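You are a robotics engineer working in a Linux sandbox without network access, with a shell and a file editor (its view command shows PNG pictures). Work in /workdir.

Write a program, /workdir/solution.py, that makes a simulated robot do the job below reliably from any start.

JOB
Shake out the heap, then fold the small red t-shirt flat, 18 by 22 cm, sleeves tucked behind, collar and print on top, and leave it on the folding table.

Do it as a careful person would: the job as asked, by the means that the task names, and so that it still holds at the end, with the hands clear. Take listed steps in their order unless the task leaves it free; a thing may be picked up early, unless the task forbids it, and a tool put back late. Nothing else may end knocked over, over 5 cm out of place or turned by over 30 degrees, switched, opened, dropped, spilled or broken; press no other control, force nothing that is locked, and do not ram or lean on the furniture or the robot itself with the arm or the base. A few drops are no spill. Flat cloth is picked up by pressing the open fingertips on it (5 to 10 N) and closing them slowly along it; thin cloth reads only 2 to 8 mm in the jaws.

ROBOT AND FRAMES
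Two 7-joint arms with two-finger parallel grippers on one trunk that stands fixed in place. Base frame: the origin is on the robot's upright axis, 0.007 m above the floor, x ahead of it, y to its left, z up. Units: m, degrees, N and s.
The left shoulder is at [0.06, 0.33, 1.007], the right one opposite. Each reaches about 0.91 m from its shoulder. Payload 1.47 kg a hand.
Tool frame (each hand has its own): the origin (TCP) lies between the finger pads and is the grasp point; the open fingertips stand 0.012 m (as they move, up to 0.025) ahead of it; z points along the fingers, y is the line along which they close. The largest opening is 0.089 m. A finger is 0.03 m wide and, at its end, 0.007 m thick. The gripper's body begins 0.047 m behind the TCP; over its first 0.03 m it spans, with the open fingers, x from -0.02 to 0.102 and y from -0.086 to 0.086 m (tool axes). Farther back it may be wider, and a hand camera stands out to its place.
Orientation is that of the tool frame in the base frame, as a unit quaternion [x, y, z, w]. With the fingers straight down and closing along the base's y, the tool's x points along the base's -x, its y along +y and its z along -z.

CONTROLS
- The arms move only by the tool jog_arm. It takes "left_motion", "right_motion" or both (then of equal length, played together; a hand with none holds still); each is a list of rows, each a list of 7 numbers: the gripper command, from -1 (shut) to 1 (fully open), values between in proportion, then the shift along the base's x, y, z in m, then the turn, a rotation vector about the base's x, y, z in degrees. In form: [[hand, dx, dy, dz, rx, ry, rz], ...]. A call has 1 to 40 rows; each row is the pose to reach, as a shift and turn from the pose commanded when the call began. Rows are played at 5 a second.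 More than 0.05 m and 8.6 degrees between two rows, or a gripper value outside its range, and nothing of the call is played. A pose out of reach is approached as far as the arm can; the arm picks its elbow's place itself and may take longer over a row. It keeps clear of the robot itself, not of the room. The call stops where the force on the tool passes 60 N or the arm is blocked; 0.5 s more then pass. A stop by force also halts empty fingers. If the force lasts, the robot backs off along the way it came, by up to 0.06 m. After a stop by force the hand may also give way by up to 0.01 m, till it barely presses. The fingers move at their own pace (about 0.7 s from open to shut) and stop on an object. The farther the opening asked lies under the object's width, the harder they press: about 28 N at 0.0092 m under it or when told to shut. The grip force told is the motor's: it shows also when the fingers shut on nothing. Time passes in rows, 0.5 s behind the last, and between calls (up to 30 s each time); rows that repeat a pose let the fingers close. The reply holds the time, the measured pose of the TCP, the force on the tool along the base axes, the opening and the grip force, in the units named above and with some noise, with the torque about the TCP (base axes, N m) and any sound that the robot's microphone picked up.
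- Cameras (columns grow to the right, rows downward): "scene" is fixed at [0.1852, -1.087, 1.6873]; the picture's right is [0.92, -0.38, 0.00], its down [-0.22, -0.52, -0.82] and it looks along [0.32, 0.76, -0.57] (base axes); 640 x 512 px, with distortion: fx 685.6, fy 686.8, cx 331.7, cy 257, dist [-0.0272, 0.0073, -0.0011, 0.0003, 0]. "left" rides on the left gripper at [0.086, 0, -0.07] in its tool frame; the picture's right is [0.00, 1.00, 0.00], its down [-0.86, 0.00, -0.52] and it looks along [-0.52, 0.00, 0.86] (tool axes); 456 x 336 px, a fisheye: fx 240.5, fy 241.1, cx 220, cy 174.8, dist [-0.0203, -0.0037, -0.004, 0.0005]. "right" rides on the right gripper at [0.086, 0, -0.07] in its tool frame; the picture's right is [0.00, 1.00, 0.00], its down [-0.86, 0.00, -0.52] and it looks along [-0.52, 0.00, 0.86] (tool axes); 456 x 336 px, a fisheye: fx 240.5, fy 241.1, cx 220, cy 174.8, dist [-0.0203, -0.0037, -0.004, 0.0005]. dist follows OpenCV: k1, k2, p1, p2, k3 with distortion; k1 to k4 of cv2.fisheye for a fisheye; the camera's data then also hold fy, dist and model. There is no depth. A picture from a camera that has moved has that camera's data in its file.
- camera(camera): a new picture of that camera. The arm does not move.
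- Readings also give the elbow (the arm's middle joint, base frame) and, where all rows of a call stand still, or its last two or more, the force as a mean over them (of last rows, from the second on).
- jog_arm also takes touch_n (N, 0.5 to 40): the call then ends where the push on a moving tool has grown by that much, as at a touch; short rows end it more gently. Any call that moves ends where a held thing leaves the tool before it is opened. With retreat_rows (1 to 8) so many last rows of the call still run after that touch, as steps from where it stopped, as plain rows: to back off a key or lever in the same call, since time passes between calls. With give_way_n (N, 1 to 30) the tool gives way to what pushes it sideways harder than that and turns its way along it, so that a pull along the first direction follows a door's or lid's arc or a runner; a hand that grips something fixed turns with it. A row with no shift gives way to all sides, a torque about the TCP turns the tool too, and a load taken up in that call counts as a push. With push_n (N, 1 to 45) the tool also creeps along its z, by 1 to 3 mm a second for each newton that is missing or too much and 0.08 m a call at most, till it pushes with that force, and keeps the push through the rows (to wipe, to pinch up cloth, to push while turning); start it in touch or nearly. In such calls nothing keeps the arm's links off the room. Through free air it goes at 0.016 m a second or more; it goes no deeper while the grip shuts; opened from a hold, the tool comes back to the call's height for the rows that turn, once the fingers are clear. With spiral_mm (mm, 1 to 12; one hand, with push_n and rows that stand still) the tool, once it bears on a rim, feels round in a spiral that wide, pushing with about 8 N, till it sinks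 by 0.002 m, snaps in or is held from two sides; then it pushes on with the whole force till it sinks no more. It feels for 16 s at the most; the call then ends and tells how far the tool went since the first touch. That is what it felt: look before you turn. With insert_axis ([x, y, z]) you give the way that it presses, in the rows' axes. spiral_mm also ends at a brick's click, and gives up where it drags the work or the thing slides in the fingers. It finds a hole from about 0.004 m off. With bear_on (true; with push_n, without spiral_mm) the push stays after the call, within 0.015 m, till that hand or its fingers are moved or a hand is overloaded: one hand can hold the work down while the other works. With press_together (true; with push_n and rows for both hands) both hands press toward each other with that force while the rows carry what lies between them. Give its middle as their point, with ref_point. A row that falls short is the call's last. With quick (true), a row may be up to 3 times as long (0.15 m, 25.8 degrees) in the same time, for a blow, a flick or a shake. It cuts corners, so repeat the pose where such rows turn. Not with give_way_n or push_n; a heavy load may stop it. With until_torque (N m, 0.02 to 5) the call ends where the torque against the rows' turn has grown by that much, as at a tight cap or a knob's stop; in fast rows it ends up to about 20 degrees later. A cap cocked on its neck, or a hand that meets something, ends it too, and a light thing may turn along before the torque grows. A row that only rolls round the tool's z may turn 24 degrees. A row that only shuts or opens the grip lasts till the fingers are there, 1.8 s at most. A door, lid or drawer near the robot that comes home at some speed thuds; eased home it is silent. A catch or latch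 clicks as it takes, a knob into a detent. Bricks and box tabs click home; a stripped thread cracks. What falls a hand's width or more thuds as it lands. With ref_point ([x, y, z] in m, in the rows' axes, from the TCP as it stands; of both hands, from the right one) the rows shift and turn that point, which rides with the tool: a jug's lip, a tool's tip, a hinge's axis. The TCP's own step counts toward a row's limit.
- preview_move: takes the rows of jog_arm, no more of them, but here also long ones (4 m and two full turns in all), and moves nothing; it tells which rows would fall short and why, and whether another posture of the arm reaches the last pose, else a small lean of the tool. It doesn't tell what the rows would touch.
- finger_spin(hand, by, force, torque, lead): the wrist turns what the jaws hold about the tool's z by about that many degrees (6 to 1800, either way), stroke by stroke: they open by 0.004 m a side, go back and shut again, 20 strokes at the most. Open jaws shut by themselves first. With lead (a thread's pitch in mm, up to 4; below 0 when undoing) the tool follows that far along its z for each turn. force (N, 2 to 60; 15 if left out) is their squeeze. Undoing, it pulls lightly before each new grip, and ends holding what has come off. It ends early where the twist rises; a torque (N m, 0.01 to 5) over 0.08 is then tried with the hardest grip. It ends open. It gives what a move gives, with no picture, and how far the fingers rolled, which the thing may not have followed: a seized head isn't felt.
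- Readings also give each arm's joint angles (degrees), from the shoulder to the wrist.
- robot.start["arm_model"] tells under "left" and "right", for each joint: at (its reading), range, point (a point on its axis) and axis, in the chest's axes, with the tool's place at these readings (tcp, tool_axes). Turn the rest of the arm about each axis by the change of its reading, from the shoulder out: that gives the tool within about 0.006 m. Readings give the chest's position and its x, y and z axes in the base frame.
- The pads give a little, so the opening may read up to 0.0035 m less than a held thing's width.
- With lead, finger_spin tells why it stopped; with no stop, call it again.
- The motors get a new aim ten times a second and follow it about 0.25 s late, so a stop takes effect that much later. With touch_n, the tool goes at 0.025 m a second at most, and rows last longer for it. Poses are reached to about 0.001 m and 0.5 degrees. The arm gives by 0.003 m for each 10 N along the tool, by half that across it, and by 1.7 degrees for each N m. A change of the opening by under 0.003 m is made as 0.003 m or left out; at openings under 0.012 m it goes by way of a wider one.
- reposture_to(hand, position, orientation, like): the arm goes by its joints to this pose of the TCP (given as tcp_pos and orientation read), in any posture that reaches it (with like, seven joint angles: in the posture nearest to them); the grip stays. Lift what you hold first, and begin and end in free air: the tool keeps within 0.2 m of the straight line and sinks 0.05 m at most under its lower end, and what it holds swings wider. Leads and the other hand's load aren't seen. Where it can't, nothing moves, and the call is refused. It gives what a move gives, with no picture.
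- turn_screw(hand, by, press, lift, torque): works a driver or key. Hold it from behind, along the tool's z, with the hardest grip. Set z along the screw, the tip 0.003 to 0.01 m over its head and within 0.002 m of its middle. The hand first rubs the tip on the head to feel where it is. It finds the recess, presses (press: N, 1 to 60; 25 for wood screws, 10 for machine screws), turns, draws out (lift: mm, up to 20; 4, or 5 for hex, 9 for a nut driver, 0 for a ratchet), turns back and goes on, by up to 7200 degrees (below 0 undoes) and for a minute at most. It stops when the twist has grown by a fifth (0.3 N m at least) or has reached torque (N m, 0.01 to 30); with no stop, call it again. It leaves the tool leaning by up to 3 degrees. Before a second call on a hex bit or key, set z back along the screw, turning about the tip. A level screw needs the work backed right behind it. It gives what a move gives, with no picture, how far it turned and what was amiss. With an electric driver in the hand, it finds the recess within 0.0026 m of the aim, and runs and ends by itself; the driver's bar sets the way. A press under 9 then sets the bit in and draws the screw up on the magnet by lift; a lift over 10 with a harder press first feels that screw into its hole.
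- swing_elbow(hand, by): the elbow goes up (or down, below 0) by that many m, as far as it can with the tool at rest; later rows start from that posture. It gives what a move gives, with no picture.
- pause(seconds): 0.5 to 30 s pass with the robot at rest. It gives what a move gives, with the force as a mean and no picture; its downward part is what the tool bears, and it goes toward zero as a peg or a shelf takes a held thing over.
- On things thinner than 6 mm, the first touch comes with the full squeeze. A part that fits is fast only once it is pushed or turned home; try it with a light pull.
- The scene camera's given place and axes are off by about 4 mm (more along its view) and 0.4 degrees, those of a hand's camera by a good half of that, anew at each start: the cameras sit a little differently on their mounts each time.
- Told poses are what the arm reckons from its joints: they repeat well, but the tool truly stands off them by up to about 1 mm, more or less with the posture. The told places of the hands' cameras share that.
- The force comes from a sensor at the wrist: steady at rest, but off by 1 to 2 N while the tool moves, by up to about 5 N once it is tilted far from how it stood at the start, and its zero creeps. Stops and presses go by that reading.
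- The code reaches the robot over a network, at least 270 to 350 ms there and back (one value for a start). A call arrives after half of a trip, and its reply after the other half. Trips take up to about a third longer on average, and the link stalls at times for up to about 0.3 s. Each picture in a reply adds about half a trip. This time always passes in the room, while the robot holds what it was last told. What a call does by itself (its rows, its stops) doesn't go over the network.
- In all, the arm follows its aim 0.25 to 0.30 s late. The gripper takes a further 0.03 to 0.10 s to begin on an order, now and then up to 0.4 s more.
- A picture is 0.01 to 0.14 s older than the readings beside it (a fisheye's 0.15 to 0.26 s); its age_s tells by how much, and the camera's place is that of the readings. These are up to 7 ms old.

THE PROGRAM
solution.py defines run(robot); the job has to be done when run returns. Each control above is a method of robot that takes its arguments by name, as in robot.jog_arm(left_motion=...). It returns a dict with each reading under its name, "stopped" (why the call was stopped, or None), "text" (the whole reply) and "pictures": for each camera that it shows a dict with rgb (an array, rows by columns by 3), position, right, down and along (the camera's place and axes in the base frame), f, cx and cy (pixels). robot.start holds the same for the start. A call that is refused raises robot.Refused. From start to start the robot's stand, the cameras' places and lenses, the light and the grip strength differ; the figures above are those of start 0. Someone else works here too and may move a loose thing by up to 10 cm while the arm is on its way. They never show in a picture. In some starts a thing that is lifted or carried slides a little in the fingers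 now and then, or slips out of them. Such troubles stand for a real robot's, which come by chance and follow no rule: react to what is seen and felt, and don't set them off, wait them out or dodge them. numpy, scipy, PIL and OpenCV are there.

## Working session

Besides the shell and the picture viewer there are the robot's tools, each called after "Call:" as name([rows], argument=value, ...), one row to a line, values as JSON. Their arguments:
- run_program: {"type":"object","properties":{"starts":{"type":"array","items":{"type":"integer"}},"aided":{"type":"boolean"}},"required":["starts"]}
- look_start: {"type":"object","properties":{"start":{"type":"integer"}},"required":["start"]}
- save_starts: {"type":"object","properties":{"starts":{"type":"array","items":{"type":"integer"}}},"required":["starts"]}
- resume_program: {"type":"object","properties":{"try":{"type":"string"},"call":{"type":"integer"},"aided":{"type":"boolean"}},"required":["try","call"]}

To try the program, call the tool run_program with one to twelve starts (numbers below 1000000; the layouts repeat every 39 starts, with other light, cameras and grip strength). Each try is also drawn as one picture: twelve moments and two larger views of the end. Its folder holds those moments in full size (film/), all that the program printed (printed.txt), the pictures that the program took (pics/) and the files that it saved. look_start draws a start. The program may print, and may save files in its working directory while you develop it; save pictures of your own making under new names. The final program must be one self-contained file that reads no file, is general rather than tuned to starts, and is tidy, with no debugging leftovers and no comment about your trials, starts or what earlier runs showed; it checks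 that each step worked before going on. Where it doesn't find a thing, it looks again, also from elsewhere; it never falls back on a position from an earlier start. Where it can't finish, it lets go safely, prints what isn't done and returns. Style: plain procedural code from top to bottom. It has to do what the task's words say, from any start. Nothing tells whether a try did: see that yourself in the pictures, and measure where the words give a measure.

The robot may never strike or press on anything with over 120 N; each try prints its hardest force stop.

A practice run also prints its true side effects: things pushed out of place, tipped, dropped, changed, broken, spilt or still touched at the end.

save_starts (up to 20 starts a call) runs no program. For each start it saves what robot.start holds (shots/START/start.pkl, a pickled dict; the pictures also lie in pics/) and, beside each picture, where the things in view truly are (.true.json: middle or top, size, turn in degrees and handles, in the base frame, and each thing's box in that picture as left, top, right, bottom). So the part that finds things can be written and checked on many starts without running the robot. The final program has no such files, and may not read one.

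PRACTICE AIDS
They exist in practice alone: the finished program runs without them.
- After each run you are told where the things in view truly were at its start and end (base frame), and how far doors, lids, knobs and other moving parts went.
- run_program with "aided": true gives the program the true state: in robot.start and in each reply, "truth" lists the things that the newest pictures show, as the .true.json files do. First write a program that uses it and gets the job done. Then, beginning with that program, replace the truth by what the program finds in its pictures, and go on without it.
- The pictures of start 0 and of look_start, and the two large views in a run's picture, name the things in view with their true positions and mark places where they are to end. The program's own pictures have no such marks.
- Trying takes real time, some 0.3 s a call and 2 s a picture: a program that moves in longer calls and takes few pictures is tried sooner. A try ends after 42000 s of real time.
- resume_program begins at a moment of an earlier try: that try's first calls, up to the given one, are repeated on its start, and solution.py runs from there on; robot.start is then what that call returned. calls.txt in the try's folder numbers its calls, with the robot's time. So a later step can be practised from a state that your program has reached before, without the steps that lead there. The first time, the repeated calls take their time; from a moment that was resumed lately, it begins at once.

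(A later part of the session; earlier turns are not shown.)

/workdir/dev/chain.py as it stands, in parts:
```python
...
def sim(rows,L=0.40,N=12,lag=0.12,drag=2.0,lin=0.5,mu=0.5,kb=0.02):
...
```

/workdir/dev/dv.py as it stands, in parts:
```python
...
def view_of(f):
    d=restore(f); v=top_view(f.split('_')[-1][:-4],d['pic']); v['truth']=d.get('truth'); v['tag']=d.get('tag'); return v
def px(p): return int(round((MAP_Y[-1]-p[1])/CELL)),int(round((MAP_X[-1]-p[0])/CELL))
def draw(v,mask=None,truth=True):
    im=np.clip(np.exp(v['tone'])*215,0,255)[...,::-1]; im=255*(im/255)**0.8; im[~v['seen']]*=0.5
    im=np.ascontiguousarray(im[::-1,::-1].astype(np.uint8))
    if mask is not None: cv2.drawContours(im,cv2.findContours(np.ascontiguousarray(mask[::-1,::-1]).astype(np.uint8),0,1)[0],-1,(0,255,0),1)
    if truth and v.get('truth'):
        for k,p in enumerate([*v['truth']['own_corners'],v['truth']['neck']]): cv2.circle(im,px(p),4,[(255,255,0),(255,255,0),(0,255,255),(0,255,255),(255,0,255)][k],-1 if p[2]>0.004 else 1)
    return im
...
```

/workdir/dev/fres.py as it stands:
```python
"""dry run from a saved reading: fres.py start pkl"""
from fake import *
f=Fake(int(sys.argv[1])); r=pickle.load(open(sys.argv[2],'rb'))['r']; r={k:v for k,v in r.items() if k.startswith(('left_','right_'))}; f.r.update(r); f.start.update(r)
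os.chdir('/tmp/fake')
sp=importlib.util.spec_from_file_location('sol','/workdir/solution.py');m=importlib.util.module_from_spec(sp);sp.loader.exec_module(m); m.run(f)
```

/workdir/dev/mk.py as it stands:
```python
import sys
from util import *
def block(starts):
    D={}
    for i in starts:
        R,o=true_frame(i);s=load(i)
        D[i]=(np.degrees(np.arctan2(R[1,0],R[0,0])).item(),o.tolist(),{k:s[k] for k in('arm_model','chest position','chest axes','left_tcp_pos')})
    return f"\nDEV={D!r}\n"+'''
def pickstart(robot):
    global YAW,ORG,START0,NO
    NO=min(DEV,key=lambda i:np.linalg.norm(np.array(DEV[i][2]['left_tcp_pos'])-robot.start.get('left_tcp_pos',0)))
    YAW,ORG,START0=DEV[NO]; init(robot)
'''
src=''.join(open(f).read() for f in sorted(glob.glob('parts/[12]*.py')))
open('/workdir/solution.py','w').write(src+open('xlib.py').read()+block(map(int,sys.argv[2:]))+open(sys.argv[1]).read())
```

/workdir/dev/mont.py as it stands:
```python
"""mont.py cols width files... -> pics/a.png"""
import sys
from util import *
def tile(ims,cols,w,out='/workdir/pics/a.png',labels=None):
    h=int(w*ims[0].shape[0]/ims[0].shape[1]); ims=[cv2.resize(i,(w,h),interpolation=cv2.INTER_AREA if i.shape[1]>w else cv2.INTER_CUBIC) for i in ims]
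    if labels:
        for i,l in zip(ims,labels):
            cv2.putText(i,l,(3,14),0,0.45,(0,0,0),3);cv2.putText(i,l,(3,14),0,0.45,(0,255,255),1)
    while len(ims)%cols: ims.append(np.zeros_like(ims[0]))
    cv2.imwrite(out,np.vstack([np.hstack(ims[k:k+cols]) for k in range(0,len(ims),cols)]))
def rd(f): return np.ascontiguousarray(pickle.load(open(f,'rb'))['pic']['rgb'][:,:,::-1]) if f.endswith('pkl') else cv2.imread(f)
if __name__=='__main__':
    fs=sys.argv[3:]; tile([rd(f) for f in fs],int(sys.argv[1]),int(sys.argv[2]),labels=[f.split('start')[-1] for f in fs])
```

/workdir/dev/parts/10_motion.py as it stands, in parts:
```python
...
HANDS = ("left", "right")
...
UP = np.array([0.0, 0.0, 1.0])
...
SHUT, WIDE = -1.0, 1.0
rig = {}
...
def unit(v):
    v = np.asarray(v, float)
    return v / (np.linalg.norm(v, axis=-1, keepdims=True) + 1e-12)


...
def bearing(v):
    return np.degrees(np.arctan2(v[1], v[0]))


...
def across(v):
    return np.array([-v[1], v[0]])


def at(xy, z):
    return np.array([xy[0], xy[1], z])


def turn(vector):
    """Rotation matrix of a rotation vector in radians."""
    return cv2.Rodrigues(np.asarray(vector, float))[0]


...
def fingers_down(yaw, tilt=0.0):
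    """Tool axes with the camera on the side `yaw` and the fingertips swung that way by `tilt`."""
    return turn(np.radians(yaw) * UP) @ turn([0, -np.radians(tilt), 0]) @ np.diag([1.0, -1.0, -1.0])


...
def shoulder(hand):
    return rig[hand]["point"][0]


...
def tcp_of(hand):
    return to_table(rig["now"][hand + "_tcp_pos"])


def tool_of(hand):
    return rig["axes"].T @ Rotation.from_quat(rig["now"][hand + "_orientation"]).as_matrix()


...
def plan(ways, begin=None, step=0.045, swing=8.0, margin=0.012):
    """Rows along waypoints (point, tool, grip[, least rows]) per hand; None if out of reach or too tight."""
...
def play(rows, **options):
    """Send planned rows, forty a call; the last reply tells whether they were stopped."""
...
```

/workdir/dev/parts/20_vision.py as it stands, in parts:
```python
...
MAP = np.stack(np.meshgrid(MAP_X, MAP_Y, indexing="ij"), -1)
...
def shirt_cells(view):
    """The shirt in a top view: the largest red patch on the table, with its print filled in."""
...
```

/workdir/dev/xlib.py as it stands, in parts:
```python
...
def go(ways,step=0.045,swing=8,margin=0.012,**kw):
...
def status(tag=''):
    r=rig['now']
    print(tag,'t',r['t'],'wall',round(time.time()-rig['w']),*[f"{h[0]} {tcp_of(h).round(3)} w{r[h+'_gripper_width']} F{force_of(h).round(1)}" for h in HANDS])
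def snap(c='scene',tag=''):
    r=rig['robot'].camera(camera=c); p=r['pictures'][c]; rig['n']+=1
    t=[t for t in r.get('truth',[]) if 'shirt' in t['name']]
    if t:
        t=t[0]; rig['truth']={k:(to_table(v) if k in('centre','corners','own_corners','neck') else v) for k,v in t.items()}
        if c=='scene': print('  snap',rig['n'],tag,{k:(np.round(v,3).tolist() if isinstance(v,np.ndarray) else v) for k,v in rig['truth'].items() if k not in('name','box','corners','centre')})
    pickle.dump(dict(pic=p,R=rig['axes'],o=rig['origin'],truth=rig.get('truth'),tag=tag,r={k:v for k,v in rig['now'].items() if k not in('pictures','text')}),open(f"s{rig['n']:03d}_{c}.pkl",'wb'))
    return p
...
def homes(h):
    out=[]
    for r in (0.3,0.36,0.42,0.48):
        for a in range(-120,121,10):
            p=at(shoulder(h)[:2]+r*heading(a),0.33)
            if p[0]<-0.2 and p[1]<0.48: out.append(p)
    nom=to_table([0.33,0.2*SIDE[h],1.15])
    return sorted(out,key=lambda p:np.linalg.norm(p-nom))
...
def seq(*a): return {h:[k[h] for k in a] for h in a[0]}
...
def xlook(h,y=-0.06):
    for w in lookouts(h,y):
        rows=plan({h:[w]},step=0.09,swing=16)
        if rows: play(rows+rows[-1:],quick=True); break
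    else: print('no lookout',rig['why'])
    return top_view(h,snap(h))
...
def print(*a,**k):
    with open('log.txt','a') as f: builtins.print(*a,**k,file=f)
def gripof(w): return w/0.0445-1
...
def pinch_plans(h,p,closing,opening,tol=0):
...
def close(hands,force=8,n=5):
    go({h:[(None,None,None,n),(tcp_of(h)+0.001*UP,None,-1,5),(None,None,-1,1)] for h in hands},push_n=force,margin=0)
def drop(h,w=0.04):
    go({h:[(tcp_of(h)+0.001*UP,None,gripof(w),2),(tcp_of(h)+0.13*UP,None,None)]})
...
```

View /workdir/pics/a.png

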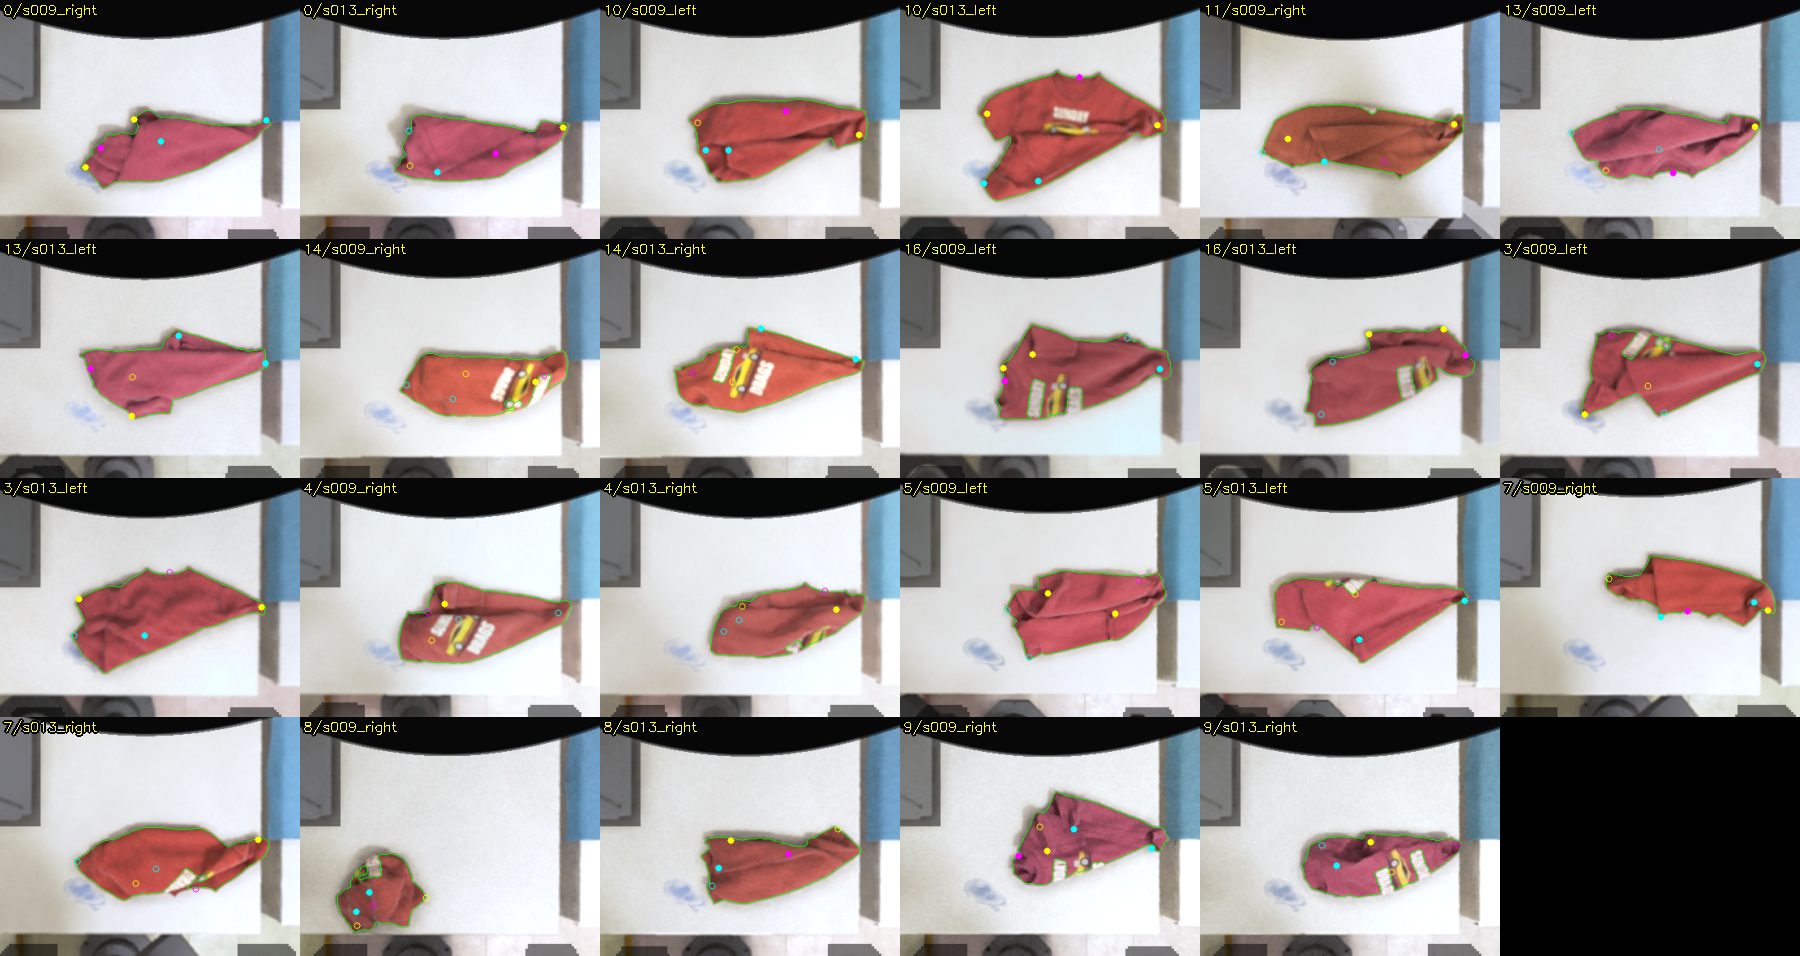

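View /workdir/start0/pics/000_scene.png

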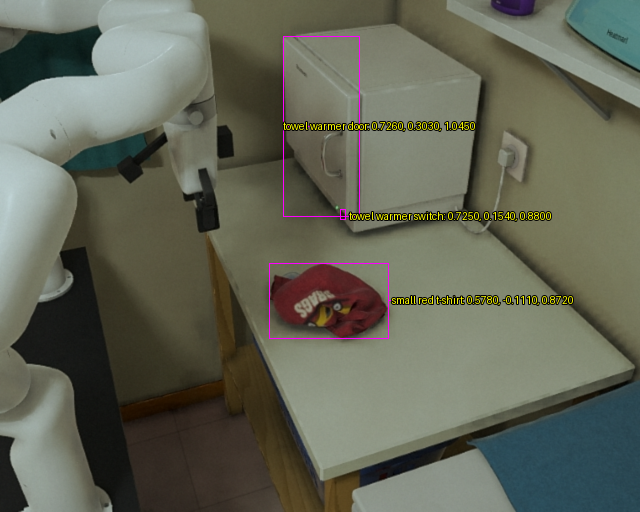

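```bash
cd /workdir && cut -c1-110 runs/007_start1/calls.txt | tail -22; cat runs/007_start1/printed.txt | cut -c1-260; cat dev/chain.py; cut -c1-120 runs/009_start0/log.txt | grep -v snap
```

```text
9 25.3 s jog_arm
10 25.7 s camera
11 27.9 s jog_arm
12 28.3 s camera
13 32.9 s jog_arm
14 33.2 s camera
15 38.0 s jog_arm
16 40.2 s jog_arm
17 40.5 s camera
18 41.0 s camera
19 43.0 s jog_arm
20 47.0 s jog_arm
21 48.7 s jog_arm
22 51.8 s jog_arm
23 52.1 s camera
24 55.4 s jog_arm
25 55.8 s camera
26 56.4 s camera
27 58.3 s jog_arm
28 60.0 s jog_arm
29 65.7 s jog_arm
30 66.1 s camera
above t 47.0 wall 8 l [0.02  0.058 0.042] w0.0356 F[ 0.3  0.1 -0.1] r [ 0.046 -0.203  0.039] w0.0356 F[0.1 0.1 0.2]
touch t 48.7 wall 16 l [0.024 0.057 0.031] w0.0356 F[-0.4  0.4  2.4] r [ 0.046 -0.203  0.027] w0.0356 F[-0.2 -0.   2.2]
pinched t 51.8 wall 40 l [0.027 0.055 0.031] w0.0032 F[-0.1 -0.3  7. ] r [ 0.046 -0.203  0.027] w0.0024 F[-0.4  0.7  7.3]
  short left 0.006 [ 51.   6.  -3.  71. -20.  62.  28.] [49.3, 5.6, -1.1, 72.7, -19.8, 61.6, 28.4]
lifted t 55.4 wall 72 l [-0.1    0.047  0.464] w0.0032 F[ 0.6  0.4 -1.1] r [-0.101 -0.206  0.465] w0.0024 F[-0.4 -0.2 -0.2]
  snap 2  {'top_z': 1.325, 'own_corners': [[-0.083, 0.047, 0.426], [-0.055, -0.186, 0.454], [-0.082, -0.218, 0.133], [-0.1, 0.073, 0.127]], 'lies_open': 0.19, 'neck': [-0.106, -0.117, 0.061]}
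taut t 58.3 wall 90 l [-0.101  0.057  0.466] w0.0032 F[ 0.6 -1.5 -0.2] r [-0.101 -0.217  0.466] w0.0024 F[-1.2  1.5 -0.3]
back t 60.0 wall 101 l [-0.248  0.053  0.469] w0.0032 F[ 0.6 -0.7 -1. ] r [-0.249 -0.212  0.469] w0.0024 F[-0.7  0.4 -1. ]
  short right 0.003 [ -6. -24.  16. 171.  41.  -2. -28.] [30.9, -31.9, -48.3, 164.9, -82.4, 13.2, 60.8]
laid t 65.7 wall 146 l [-0.172  0.052  0.04 ] w0.0032 F[ 0.7 -0.4  0.2] r [-0.17  -0.212  0.043] w0.0024 F[-0.7  0.5 -0.1]
  snap 4  {'top_z': 0.897, 'own_corners': [[-0.158, 0.052, 0.003], [-0.119, -0.206, 0.024], [0.119, -0.208, 0.022], [0.118, 0.058, 0.016]], 'lies_open': 0.6, 'neck': [0.021, -0.108, 0.001]}
Traceback (most recent call last):
  File "solution.py", line 336, in run
    go({h:[(None,None,0.0,1),(tcp_of(h)+[-0.03,0,0.1],None,None),(tcp_of(h)+[-0.05,0.05*SIDE[h],0.3],None,None)] for h in HANDS})
    ~~^^^^^^^^^^^^^^^^^^^^^^^^^^^^^^^^^^^^^^^^^^^^^^^^^^^^^^^^^^^^^^^^^^^^^^^^^^^^^^^^^^^^^^^^^^^^^^^^^^^^^^^^^^^^^^^^^^^^^^^^^^^
  File "solution.py", line 261, in go
    if rows is None: raise RuntimeError(str(rig['why']))
                     ^^^^^^^^^^^^^^^^^^^^^^^^^^^^^^^^^^^
RuntimeError: ('left', 'room', array([-0.21364036,  0.08168787,  0.26      ]))
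import numpy as np
def sim(rows,L=0.40,N=12,lag=0.12,drag=2.0,lin=0.5,mu=0.5,kb=0.02):
    # rows (B,K,2)
    B,K,_=rows.shape; dt=0.004; l=L/N
    X=rows[:,:1,:]+np.stack([np.zeros(N+1),-l*np.arange(N+1)],1); X[...,1]=np.maximum(X[...,1],0); V=np.zeros_like(X); h=rows[:,0].copy()
    for t in np.arange(0,0.2*(K-1)+0.4,dt):
        k=min(int(t/0.2),K-2); s=min(t/0.2-k,1); h+=(rows[:,k]*(1-s)+rows[:,k+1]*s-h)*dt/lag
        T=np.gradient(X,axis=1);T/=np.linalg.norm(T,axis=2,keepdims=True)+1e-9;n=T[...,::-1]*[1,-1];vn=(V*n).sum(2,keepdims=True)
        V=V-dt*(drag*np.abs(vn)*vn*n+lin*V);V[...,1]-=9.81*dt
        c=(X[:,:-2]-2*X[:,1:-1]+X[:,2:])*9.81*kb**3/l**4*dt; V[:,:-2]-=c;V[:,2:]-=c;V[:,1:-1]+=2*c
        Y=X+V*dt;Y[:,0]=h
        for it in range(5):
            for o in (0,1):
                a=Y[:,o:-1:2];b=Y[:,o+1::2];d=b-a;d*=0.5*(1-l/(np.linalg.norm(d,axis=2,keepdims=True)+1e-9));a+=d;b-=d;Y[:,0]=h
        pen=np.maximum(-Y[...,1],0);Y[...,1]+=pen;dx=Y[...,0]-X[...,0];Y[...,0]-=np.clip(dx,-mu*pen,mu*pen)
        V=(Y-X)/dt;X=Y
    return X
if __name__=='__main__':
  rng=np.random.default_rng(0);np.set_printoptions(precision=2,suppress=True,linewidth=150)
  for xmin,xmax in ((0,0.3),(-0.05,0.2),(-0.08,0.15)):
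    K=11
    m=np.stack([np.interp(np.arange(K),[0,2,4,K-1],[0,xmin,xmax,0]),np.interp(np.arange(K),[0,2,K-1],[0.45,0.45,0.04])],1);sd=np.ones_like(m)*0.07
    for g in range(14):
        R=m+sd*rng.normal(size=(200,K,2));R[...,0]=R[...,0].clip(xmin,xmax);R[...,1]=R[...,1].clip(0.04,0.46);R[:,0,1]=0.45
        for k in range(1,K):
            if k>=K-1:R[:,k]=[0,0.04]
            d=R[:,k]-R[:,k-1];R[:,k]=R[:,k-1]+d*np.minimum(1,0.14/(np.linalg.norm(d,axis=1,keepdims=True)+1e-9))
        sc=0
        for kw in(dict(),dict(lag=0.18,drag=3,lin=1)):
            X=sim(R,**kw); sc=sc+(X[:,-1,0]-2*np.linalg.norm(R[:,-1]-[0,0.04],axis=1))/2
        e=np.argsort(-sc)[:25];m=R[e].mean(0);sd=0.5*sd+0.5*R[e].std(0)+0.002
    print(xmin,xmax,sc[e].mean(),'\n',m.T)
area 0.027583999999999997
pinched t 17.7 wall 95 l [-0.33   0.171  0.25 ] w0.0889 F[-0.2 -0.   0.3] r [-0.114  0.106  0.029] w0.004 F[-1.6 -1.   8
  short right 0.006 [26. 14.  3. 53. -1. 57.  1.] [24.7, 13.0, 5.1, 55.6, -1.0, 56.1, 0.1]
shaken t 24.1 wall 200 l [-0.33   0.171  0.25 ] w0.0889 F[-0.3  0.2  0. ] r [0.001 0.1   0.56 ] w0.0035 F[ 2.3 -1.8  0.1
area 0.046967999999999996
pinched t 45.3 wall 389 l [-0.33   0.171  0.25 ] w0.0889 F[-0.3  0.2  0.1] r [-0.053  0.112  0.026] w0.0044 F[-1.9 -0.7 
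  short right 0.008 [24. 14.  7. 53. -3. 57.  1.] [22.6, 12.5, 7.9, 56.9, -2.3, 55.2, 0.7]
  short right 0.001 [13. 15. 22. 53. -9. 58.  3.] [21.8, 14.8, 9.8, 51.9, -3.6, 57.9, 1.2]
shaken t 53.2 wall 496 l [-0.33   0.171  0.25 ] w0.0889 F[-0.   0.5  0.1] r [0.    0.1   0.561] w0.004 F[ 2.  -2.  -0.2]
area 0.048487999999999996
pinched t 70.6 wall 642 l [-0.33   0.171  0.25 ] w0.0889 F[0.1 0.2 0.1] r [-0.071  0.079  0.027] w0.0053 F[-1.7 -0.7  7.
  short right 0.006 [23. 14.  8. 53. -3. 57.  1.] [21.6, 13.1, 9.4, 55.5, -2.7, 56.1, 0.8]
  short right 0.0 [ 10.  16.  27.  52. -11.  58.   4.] [20.8, 14.9, 11.1, 52.0, -3.9, 58.1, 1.2]
shaken t 77.4 wall 732 l [-0.33   0.171  0.25 ] w0.0889 F[-0.5 -0.   0.1] r [0.   0.1  0.56] w0.0044 F[ 2.1 -1.9 -0.3]
area 0.048763999999999995
end t 87.0 wall 812 l [-0.33   0.171  0.25 ] w0.0889 F[-0.6  0.1  0.1] r [-0.1   -0.06   0.427] w0.0889 F[ 1.2 -0.9 -0.4
```

View /workdir/runs/007_start1/film.png

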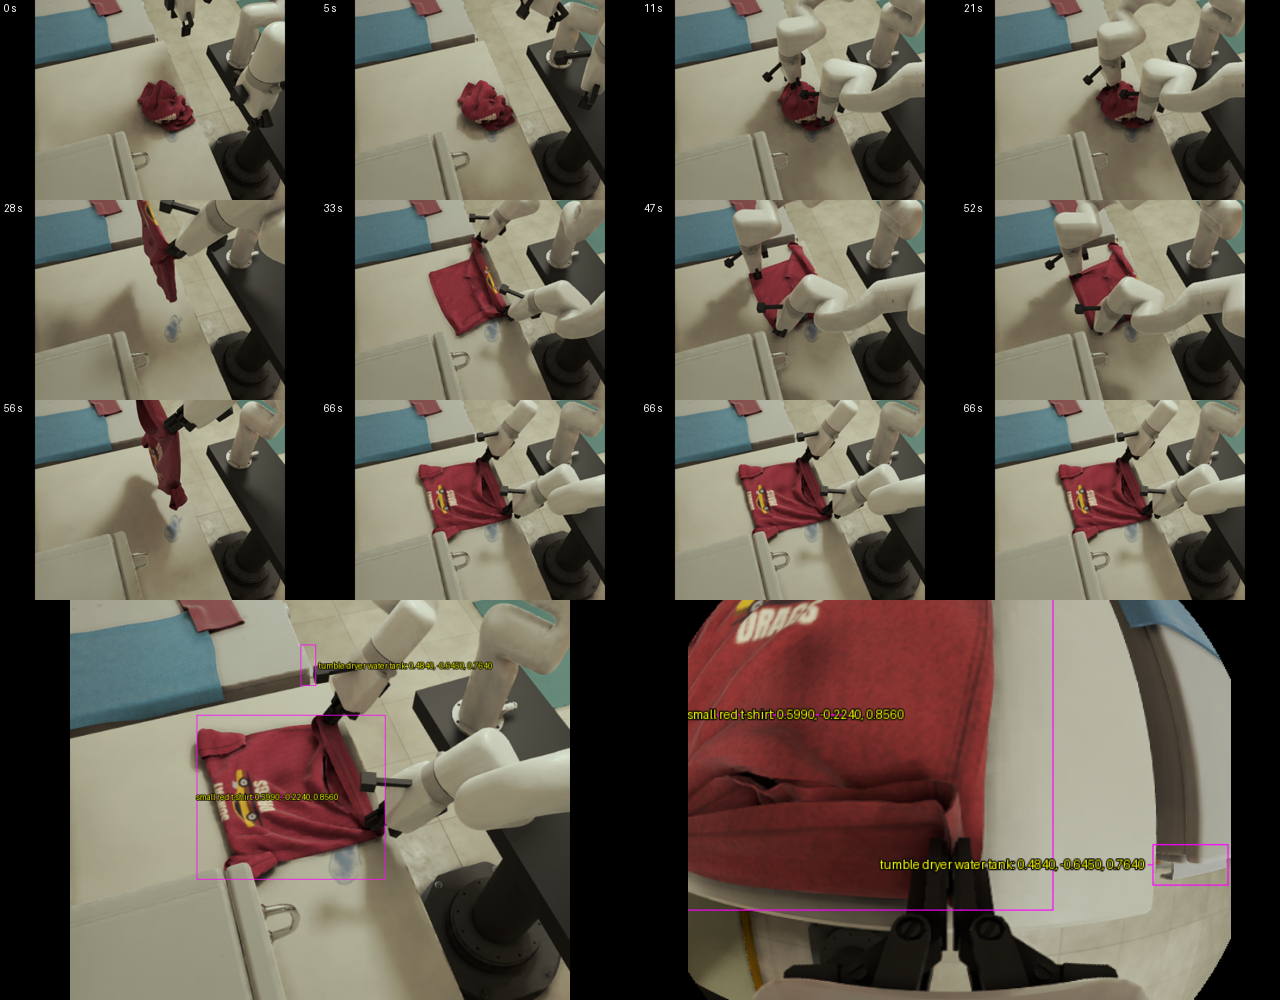

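```bash
cd /workdir/dev && cat > chain2.py <<'E'
from chain import *
rng=np.random.default_rng(0);np.set_printoptions(precision=2,suppress=True,linewidth=170)
V=(dict(lag=0.08,drag=1,lin=0.3),dict(),dict(lag=0.2,drag=3,lin=1))
for xmin,xmax in ((-0.08,0.14),(-0.08,0.26)):
  for init in ([xmax,0.5*(xmin+xmax),xmin,xmin,0.5*(xmin+xmax),xmax,xmax,xmax,xmax*.6,xmax*.3,0],[xmax,xmax*.6+xmin*.4,xmax*.3+xmin*.7,xmin,xmax*.3+xmin*.7,xmax*.6+xmin*.4,xmax,xmax*.7,xmax*.4,xmax*.2,0]):
    K=len(init)
    m=np.stack([init,np.interp(np.arange(K),[0,6,K-1],[0.47,0.47,0.04])],1);sd=np.ones_like(m)*0.05
    for g in range(12):
        R=m+sd*rng.normal(size=(120,K,2));R[...,0]=R[...,0].clip(xmin,xmax);R[...,1]=R[...,1].clip(0.04,0.48)
        for k in range(1,K):
            if k>=K-1:R[:,k]=[0,0.04]
            d=R[:,k]-R[:,k-1];R[:,k]=R[:,k-1]+d*np.minimum(1,0.145/(np.linalg.norm(d,axis=1,keepdims=True)+1e-9))
        S=np.array([sim(R,**kw)[:,-1,0] for kw in V]); sc=S.mean(0)-2*np.linalg.norm(R[:,-1]-[0,0.04],axis=1)
        e=np.argsort(-sc)[:18];m=R[e].mean(0);sd=0.5*sd+0.5*R[e].std(0)+0.002
    print(xmin,xmax,S[:,e].mean(1),'\n',m.T,flush=True)
E
time python3 chain2.py
```

```text
-0.08 0.14 [0.36 0.32 0.22] 
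 [[ 0.12  0.13  0.   -0.07  0.    0.11  0.14  0.13  0.13  0.09  0.  ]
 [ 0.46  0.44  0.42  0.43  0.46  0.38  0.47  0.41  0.27  0.14  0.04]]
-0.08 0.14 [0.36 0.32 0.2 ] 
 [[ 0.1   0.12  0.01 -0.07 -0.05  0.07  0.13  0.13  0.13  0.09  0.  ]
 [ 0.41  0.45  0.43  0.42  0.46  0.42  0.45  0.43  0.29  0.15  0.04]]
-0.08 0.26 [0.39 0.39 0.34] 
 [[ 0.22  0.13  0.02 -0.06  0.07  0.21  0.26  0.18  0.18  0.1   0.  ]
 [ 0.4   0.42  0.42  0.44  0.45  0.43  0.46  0.4   0.26  0.14  0.04]]
-0.08 0.26 [0.38 0.38 0.32] 
 [[ 0.22  0.19  0.08 -0.01  0.06  0.18  0.25  0.17  0.17  0.1   0.  ]
 [ 0.44  0.45  0.4   0.4   0.45  0.41  0.45  0.41  0.27  0.14  0.04]]
real	0m52.883s
user	0m52.907s
sys	0m0.025s
```

```bash
cd /workdir/dev && cat > e8.py <<'E'
def pose2(x,z,ys):
    return {h:(np.array([x,ys[h],z]),fingers_down(-35 if h=='left' else 0,np.interp(x,[-0.25,0.1],[0,30])),None) for h in HANDS}
def carry(h,p,q,closing,opening=0.04,lean=25,zend=0.045):
    play(next(pinch_plans(h,p,closing,opening)),quick=True)
    close([h]); status('pinched'); snap(h)
    M=tool_of(h); d=unit(q-p); D=np.linalg.norm(q-p); way=[]
    for s in (0.08,0.25,0.5,0.75,0.92,1):
        way.append((at(p+s*(q-p),0.028+s*(zend-0.028)+0.7*D*np.sqrt(s*(1-s))),turn(np.radians(lean*s)*at(across(d),0))@M,None))
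    go({h:way},step=0.03)
    drop(h,0.03); snap()
def run(robot):
    pickstart(robot)
    ys={'left':0.04,'right':-0.228}
    V=[([.12,.13,0,-.07,0,.12,.14,.13,.13,.09,0],[.46,.45,.44,.44,.46,.43,.47,.41,.27,.14,.04]),
       ([.14,.14,.02,-.08,-.04,.10,.14,.14,.10,0],[.48,.48,.48,.48,.48,.46,.35,.21,.09,.04]),
       ([.22,.13,.02,-.06,.07,.21,.26,.20,.18,.10,0],[.44,.44,.44,.45,.45,.44,.46,.38,.26,.14,.04]),
       ([-.06,-.06,.08,.22,.28,.22,.13,0.05,0],[.46,.46,.46,.46,.38,.25,.14,.06,.04])]
    def fling(k):
        X,Z=V[k]
        go(seq(pose2(-0.05,0.25,ys),pose2(X[0]-0.17,Z[0],ys)),step=0.09,swing=20,quick=True,margin=0.003); t=rig['now']['t']
        go(seq(*[pose2(x-0.17,z,ys) for x,z in zip(X[1:],Z[1:])]),step=0.148,swing=25,quick=True,margin=0.003)
        print('variant',k,'rows',len(X)-1,'took',rig['now']['t']-t); snap(); return rig['truth']['neck'][0]
    S=[fling(k) for k in range(len(V))]
    if S[-1]<max(S)-0.02: fling(int(np.argmax(S)))
    go({h:[(tcp_of(h)+0.001*UP,None,gripof(0.04),2),(tcp_of(h)+[-0.02,0,0.1],None,None)] for h in HANDS},margin=0.003)
    go({'left':[(np.array([-0.33,0.17,0.25]),fingers_down(-60,0),1)]},margin=0.003)
    h='right'; xlook(h); snap()
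    T=rig['truth']; C=T['own_corners'][:,:2]; print(C)
    for hem,sl,sg in((C[1],C[2],1),(C[0],C[3],-1)):
        m=shirt_cells(xlook(h)); P=MAP[m]
        for x in (0.09,-0.10):
            Q=P[np.abs(P[:,0]-x)<0.01]; e=Q[np.argmin(sg*Q[:,1])]; line=-0.094-sg*0.085
            p=e+[0,sg*0.012]; q=np.array([x,2*line-p[1]])
            carry(h,p,q,90)
    m=shirt_cells(xlook(h)); P=MAP[m]; Q=P[np.abs(P[:,1]+0.094)<0.02]
    p=np.array([Q[:,0].max()-0.02,-0.094]); q=np.array([Q[:,0].min()+0.03,-0.094])
    carry(h,p,q,0,0.06,zend=0.06); xlook(h); status('end')
E
python3 mk.py e8.py 1 && rm -f /tmp/fake/log.txt; python3 fres.py 1 ../runs/007_start1/s003_right.pkl 2>&1 | tail -5; cut -c1-150 /tmp/fake/log.txt | grep -v snap
```

```text
    ~~^^^^^^^^^^^^^^^^^^^^^^^^^^^^^^^^^^^^^^^^^^^^^^^^^^^^^^^^^^^^^^^^^^^^^^^^^^^^^
  File "/workdir/solution.py", line 365, in go
    if rows is None: raise RuntimeError(str(rig['why']))
                     ^^^^^^^^^^^^^^^^^^^^^^^^^^^^^^^^^^^
RuntimeError: ('left', 'room', array([-0.33,  0.17,  0.25]))
variant 0 rows 10 took 2.9
variant 1 rows 9 took 2.6999999999999993
variant 2 rows 10 took 2.8999999999999986
variant 3 rows 8 took 2.700000000000003
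```

```bash
cd /workdir/dev && cat >> xlib.py <<'E'
def xpark(h):
    for p in [np.array([-0.33,0.17,0.25])]*(abs(YAW)<20)+homes(h):
        for dy in (0,-20,20):
            rows=plan({h:[(p,fingers_down(bearing(p-shoulder(h))+dy),WIDE)]},step=0.09,swing=20,margin=0.008)
            if rows: return play(rows,quick=True)
    print('no park',rig['why'])
E
sed -i "s/    go({'left':\[(np.array(\[-0.33,0.17,0.25\]).*/    xpark('left')/" e8.py; python3 mk.py e8.py 1 && rm -f /tmp/fake/log.txt; python3 fres.py 1 ../runs/007_start1/s003_right.pkl 2>&1 | tail -5; cut -c1-150 /tmp/fake/log.txt | grep -v snap
```

```text
    return _wrapfunc(a, 'argmin', axis=axis, out=out, **kwds)
    return bound(*args, **kwds)
ValueError: attempt to get argmin of an empty sequence
variant 0 rows 10 took 2.9
variant 1 rows 9 took 2.6999999999999993
variant 2 rows 10 took 2.8999999999999986
variant 3 rows 8 took 2.700000000000003
[[-0.14024805 -0.09446948]
 [-0.08957114 -0.04875461]
 [-0.07056182 -0.12486404]
 [-0.16638355  0.07940097]]
```

Call:
resume_program(try="007_start1", call=27, aided=true)

```text
start 1: the program ran to its end; ended at 186 s after 58 calls; force stops 0; side effects: none; picture: runs/010_start1/film.png
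truly, at the start (base frame, m): folding table top [0.613, -0.14, 0.846], turned -93.0 degrees; small red t-shirt middle [0.521, -0.137, 0.873], its own corners (two of the hem, then the upper outer ends) [[0.468, -0.227, 0.848], [0.521, -0.184, 0.866], [0.536, -0.261, 0.847], [0.451, -0.052, 0.847]], the middle of its top edge [0.584, -0.145, 0.856], 22% lying open; towel warmer door middle [0.723, 0.274, 1.045], turned to 0.0 degrees (shut 0.0, open 110.0); towel warmer switch middle [0.715, 0.125, 0.88], turned to -7.0 degrees (shut -7.0, open 7.0); guest towel middle [0.211, 0.502, 1.098], its own corners [[0.056, 0.499, 0.925], [0.363, 0.484, 0.928], [0.364, 0.507, 0.958], [0.065, 0.519, 0.959]], 5% lying open
truly, at the end (base frame, m): folding table top [0.613, -0.14, 0.846], turned -93.0 degrees; small red t-shirt middle [0.515, -0.233, 0.863], its own corners (two of the hem, then the upper outer ends) [[0.494, -0.105, 0.864], [0.506, -0.342, 0.852], [0.486, -0.264, 0.871], [0.477, -0.237, 0.855]], the middle of its top edge [0.447, -0.235, 0.856], 28% lying open
truly, parts that move: towel warmer door turns from 0 (shut) to 110 (open) degrees: 0 at the start, 0 to 0 on the way, 0 at the end; towel warmer switch turns from -7 (shut) to 7 (open) degrees: -7 at the start, -7 to -7 on the way, -7 at the end; tumble dryer water tank slides from 0 (shut) to 200 (open) mm: 0 at the start, 0 to 0 on the way, 0 at the end
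```

```bash
cd /workdir/dev; cut -c1-230 ../runs/010_start1/log.txt; python3 mont.py 5 380 ../runs/010_start1/s0*.pkl
```

```text
  short right 0.001 [ 25. -19. -30. 150. -15.  40.  10.] [16.2, -18.2, -20.9, 150.6, -9.9, 39.6, 6.3]
variant 0 rows 10 took 3.0999999999999943
  snap 1  {'top_z': 0.89, 'own_corners': [[-0.173, 0.046, 0.003], [-0.13, -0.222, 0.015], [0.075, -0.222, 0.012], [0.045, 0.086, 0.007]], 'lies_open': 0.66, 'neck': [0.119, -0.13, 0.003]}
variant 1 rows 9 took 2.799999999999997
  snap 2  {'top_z': 0.888, 'own_corners': [[-0.172, 0.044, 0.003], [-0.127, -0.224, 0.02], [-0.082, -0.225, 0.004], [-0.071, 0.041, 0.001]], 'lies_open': 0.4, 'neck': [-0.218, -0.107, -0.009]}
  short right 0.001 [ 30. -20. -35. 150. -18.  41.  12.] [18.7, -18.2, -23.5, 150.5, -10.8, 39.6, 6.6]
variant 2 rows 10 took 3.1999999999999886
  snap 3  {'top_z': 0.878, 'own_corners': [[-0.171, 0.041, 0.003], [-0.128, -0.217, 0.006], [0.091, -0.226, 0.012], [0.083, 0.123, 0.011]], 'lies_open': 0.76, 'neck': [0.153, -0.12, 0.01]}
variant 3 rows 8 took 2.9000000000000057
  snap 4  {'top_z': 0.882, 'own_corners': [[-0.171, 0.042, 0.003], [-0.128, -0.219, 0.009], [0.105, -0.226, 0.022], [0.111, 0.028, 0.029]], 'lies_open': 0.6, 'neck': [0.011, -0.107, 0.002]}
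  short right 0.001 [ 32. -20. -37. 150. -18.  41.  12.] [20.0, -18.3, -24.9, 150.4, -11.3, 39.7, 6.7]
variant 2 rows 10 took 3.3000000000000114
  snap 5  {'top_z': 0.877, 'own_corners': [[-0.171, 0.042, 0.003], [-0.128, -0.215, 0.008], [0.102, -0.212, 0.009], [0.081, 0.126, 0.01]], 'lies_open': 0.76, 'neck': [0.153, -0.116, 0.01]}
  snap 7  {'top_z': 0.871, 'own_corners': [[-0.165, 0.045, 0.008], [-0.13, -0.212, 0.006], [0.102, -0.212, 0.009], [0.081, 0.126, 0.01]], 'lies_open': 0.78, 'neck': [0.153, -0.116, 0.01]}
[[-0.16460413  0.04544757]
 [-0.13007789 -0.21209842]
 [ 0.10223219 -0.21194004]
 [ 0.08149441  0.12643837]]
pinched t 110.7 wall 366 l [-0.33  0.17  0.25] w0.0888 F[ 0.3  0.1 -0.4] r [ 0.098 -0.266  0.029] w0.008 F[-1.   1.7  8. ]
  short right 0.007 [ 29.  47. -21.  66.  -9.  76.  19.] [29.0, 47.0, -20.4, 66.5, -9.9, 75.1, 19.9]
  snap 10  {'top_z': 0.882, 'own_corners': [[-0.164, 0.045, 0.008], [-0.121, -0.203, 0.012], [0.099, -0.128, 0.005], [0.081, 0.126, 0.01]], 'lies_open': 0.64, 'neck': [0.156, -0.118, 0.006]}
pinched t 124.8 wall 468 l [-0.33  0.17  0.25] w0.0888 F[ 0.1 -0.2 -0.3] r [-0.096 -0.23   0.024] w0.0 F[-1.  -0.5  8.8]
  snap 12  {'top_z': 0.875, 'own_corners': [[-0.164, 0.045, 0.008], [-0.12, -0.205, 0.007], [0.097, -0.126, 0.008], [0.081, 0.126, 0.01]], 'lies_open': 0.65, 'neck': [0.156, -0.118, 0.006]}
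pinched t 139.3 wall 525 l [-0.33   0.169  0.25 ] w0.0888 F[ 0.2 -0.1 -0.1] r [0.088 0.121 0.029] w0.0032 F[-0.5 -1.8  7.2]
  short right 0.007 [ -4.  28.   1.  98.  40.  46. -38.] [-5.3, 28.4, 2.7, 98.7, 39.7, 45.4, -38.7]
  snap 15  {'top_z': 0.882, 'own_corners': [[-0.134, 0.025, 0.018], [-0.12, -0.205, 0.008], [0.1, -0.125, 0.006], [0.083, -0.142, 0.03]], 'lies_open': 0.47, 'neck': [0.16, -0.114, 0.005]}
pinched t 157.3 wall 602 l [-0.33   0.169  0.25 ] w0.0888 F[ 0.  -0.1 -0.4] r [-0.098  0.052  0.029] w0.0 F[-3.1 -2.5  6.5]
  snap 17  {'top_z': 0.882, 'own_corners': [[-0.134, 0.025, 0.018], [-0.12, -0.205, 0.008], [0.1, -0.125, 0.006], [0.083, -0.142, 0.03]], 'lies_open': 0.47, 'neck': [0.16, -0.114, 0.005]}
pinched t 173.4 wall 677 l [-0.33  0.17  0.25] w0.0888 F[ 0.3 -0.1 -0.2] r [ 0.143 -0.088  0.03 ] w0.004 F[-2.6  0.2  8. ]
  short right 0.007 [   3.  -23.   14.  160.   41.   17. -109.] [4.9, -21.5, 12.9, 160.2, 39.8, 15.8, -108.6]
  snap 20  {'top_z': 0.894, 'own_corners': [[-0.121, 0.029, 0.018], [-0.096, -0.207, 0.006], [-0.12, -0.13, 0.025], [-0.131, -0.104, 0.009]], 'lies_open': 0.28, 'neck': [-0.161, -0.104, 0.01]}
end t 184.9 wall 747 l [-0.33  0.17  0.25] w0.0888 F[-0.1 -0.  -0.3] r [-0.066 -0.059  0.431] w0.0888 F[ 0.  -0.1  0. ]
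```

View /workdir/pics/a.png

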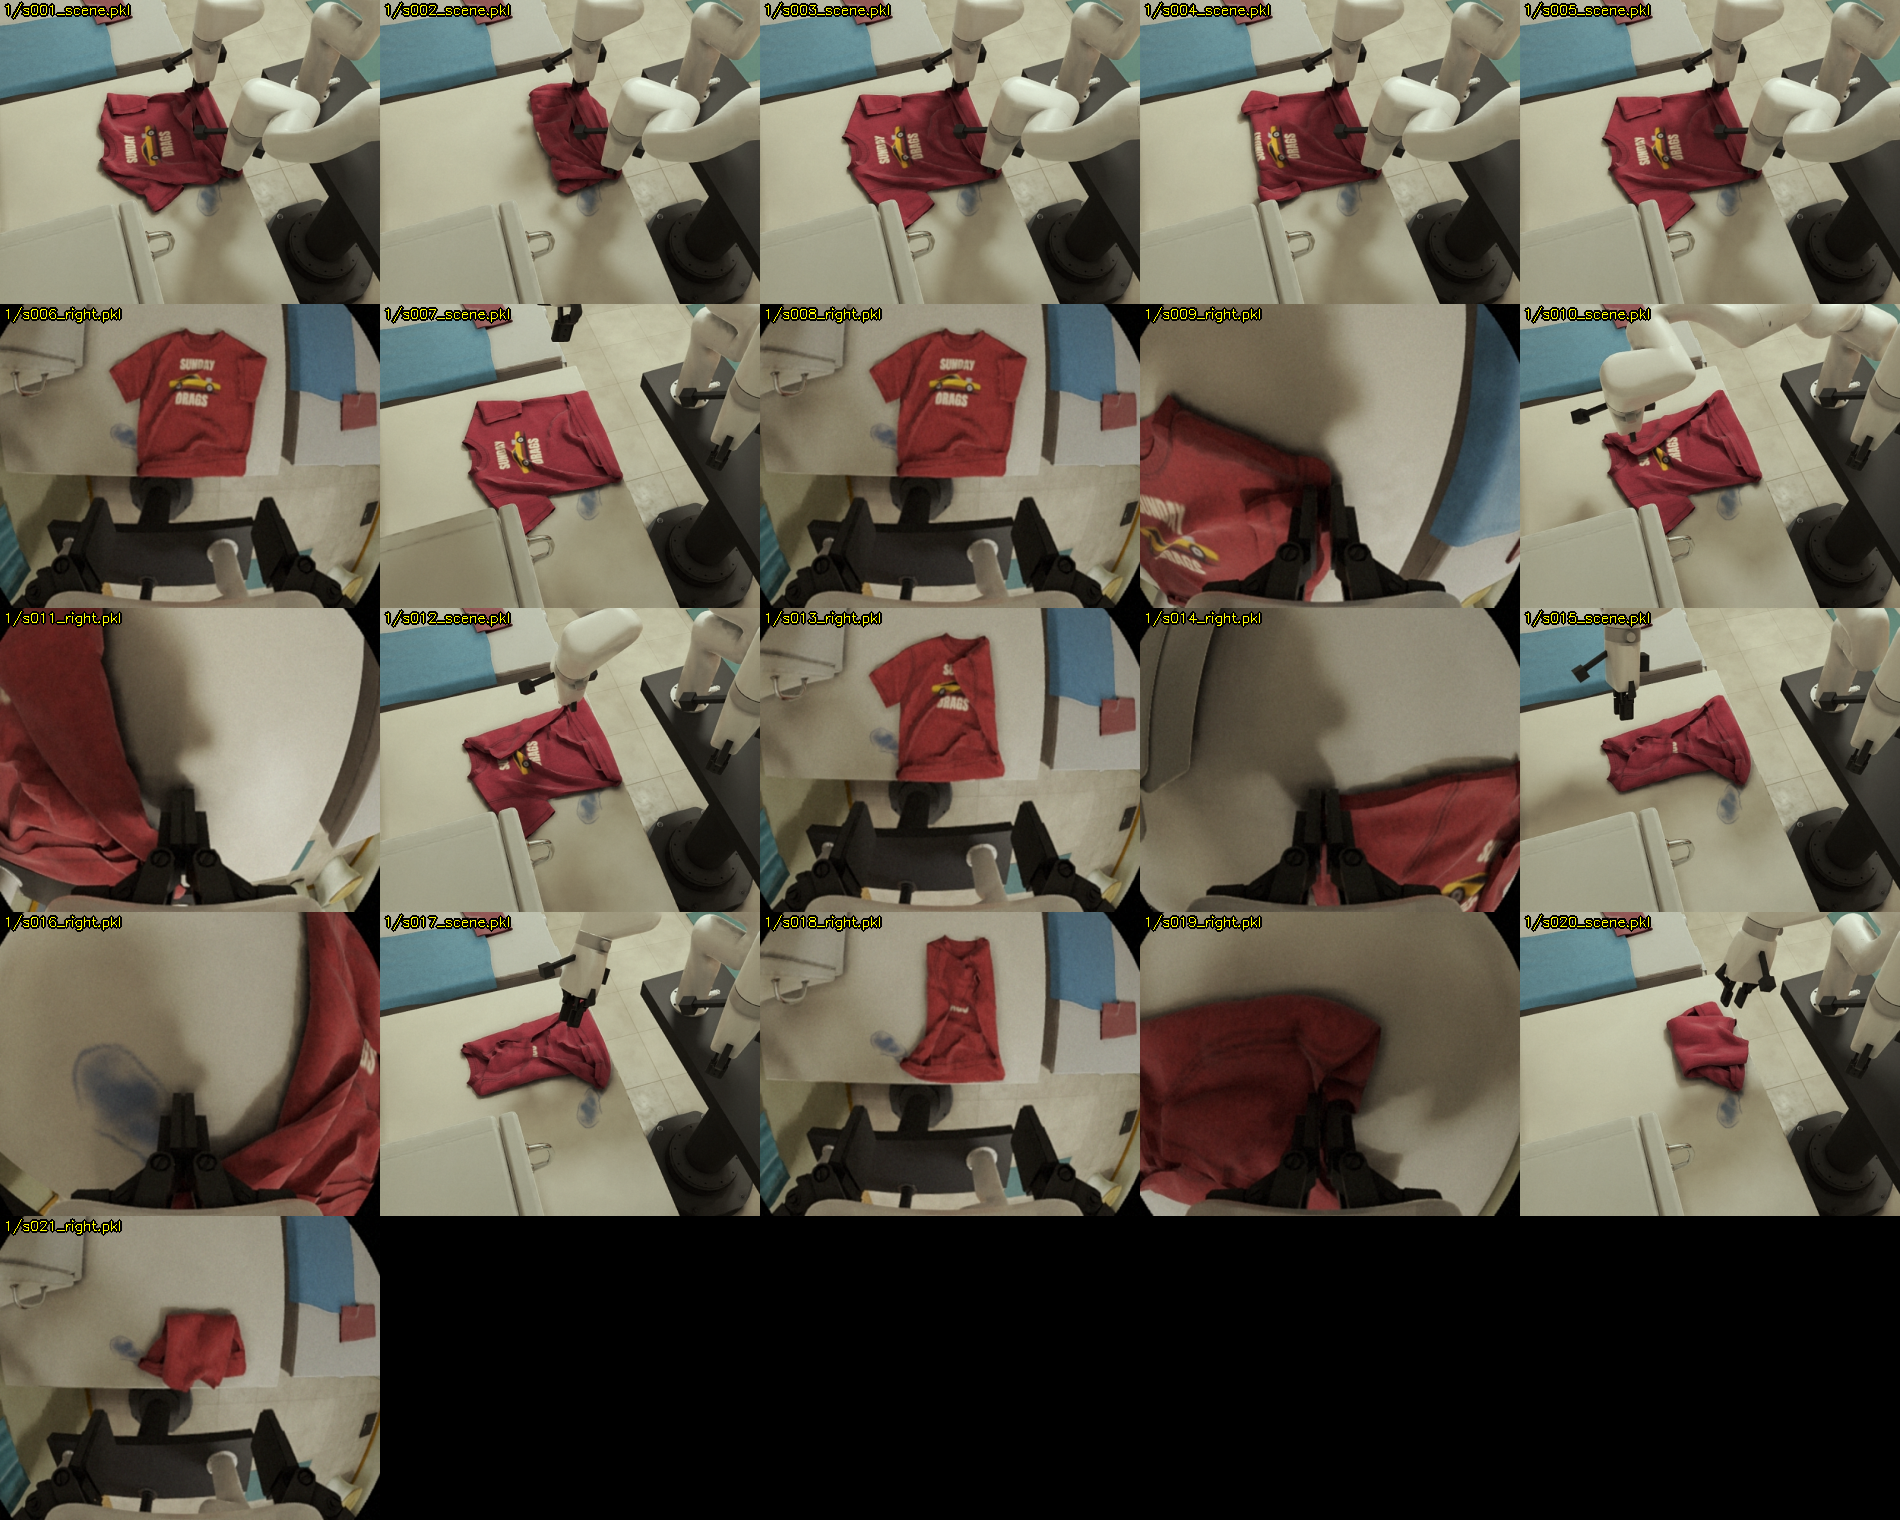

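```bash
cd /workdir/dev && cat > t6.py <<'E'
from dv import *
ims=[]
for f in sys.argv[1:]:
    v=view_of(f); im=draw(v,None)
    im=cv2.resize(im,None,fx=3,fy=3,interpolation=cv2.INTER_CUBIC)
    for x in np.arange(-0.25,0.3,0.05):
        for y in np.arange(-0.35,0.25,0.05):
            c=tuple(3*np.array(px((x,y)))+1); cv2.drawMarker(im,c,(255,0,0) if abs(x)>1e-6 or abs(y)>1e-6 else (0,255,0),0,7,1)
    ims.append(im[3*90:3*330,3*220:3*490])
tile(ims,2,810)
E
python3 t6.py ../runs/010_start1/s006_right.pkl ../runs/010_start1/s007_scene.pkl
```

```text
(no output)
```

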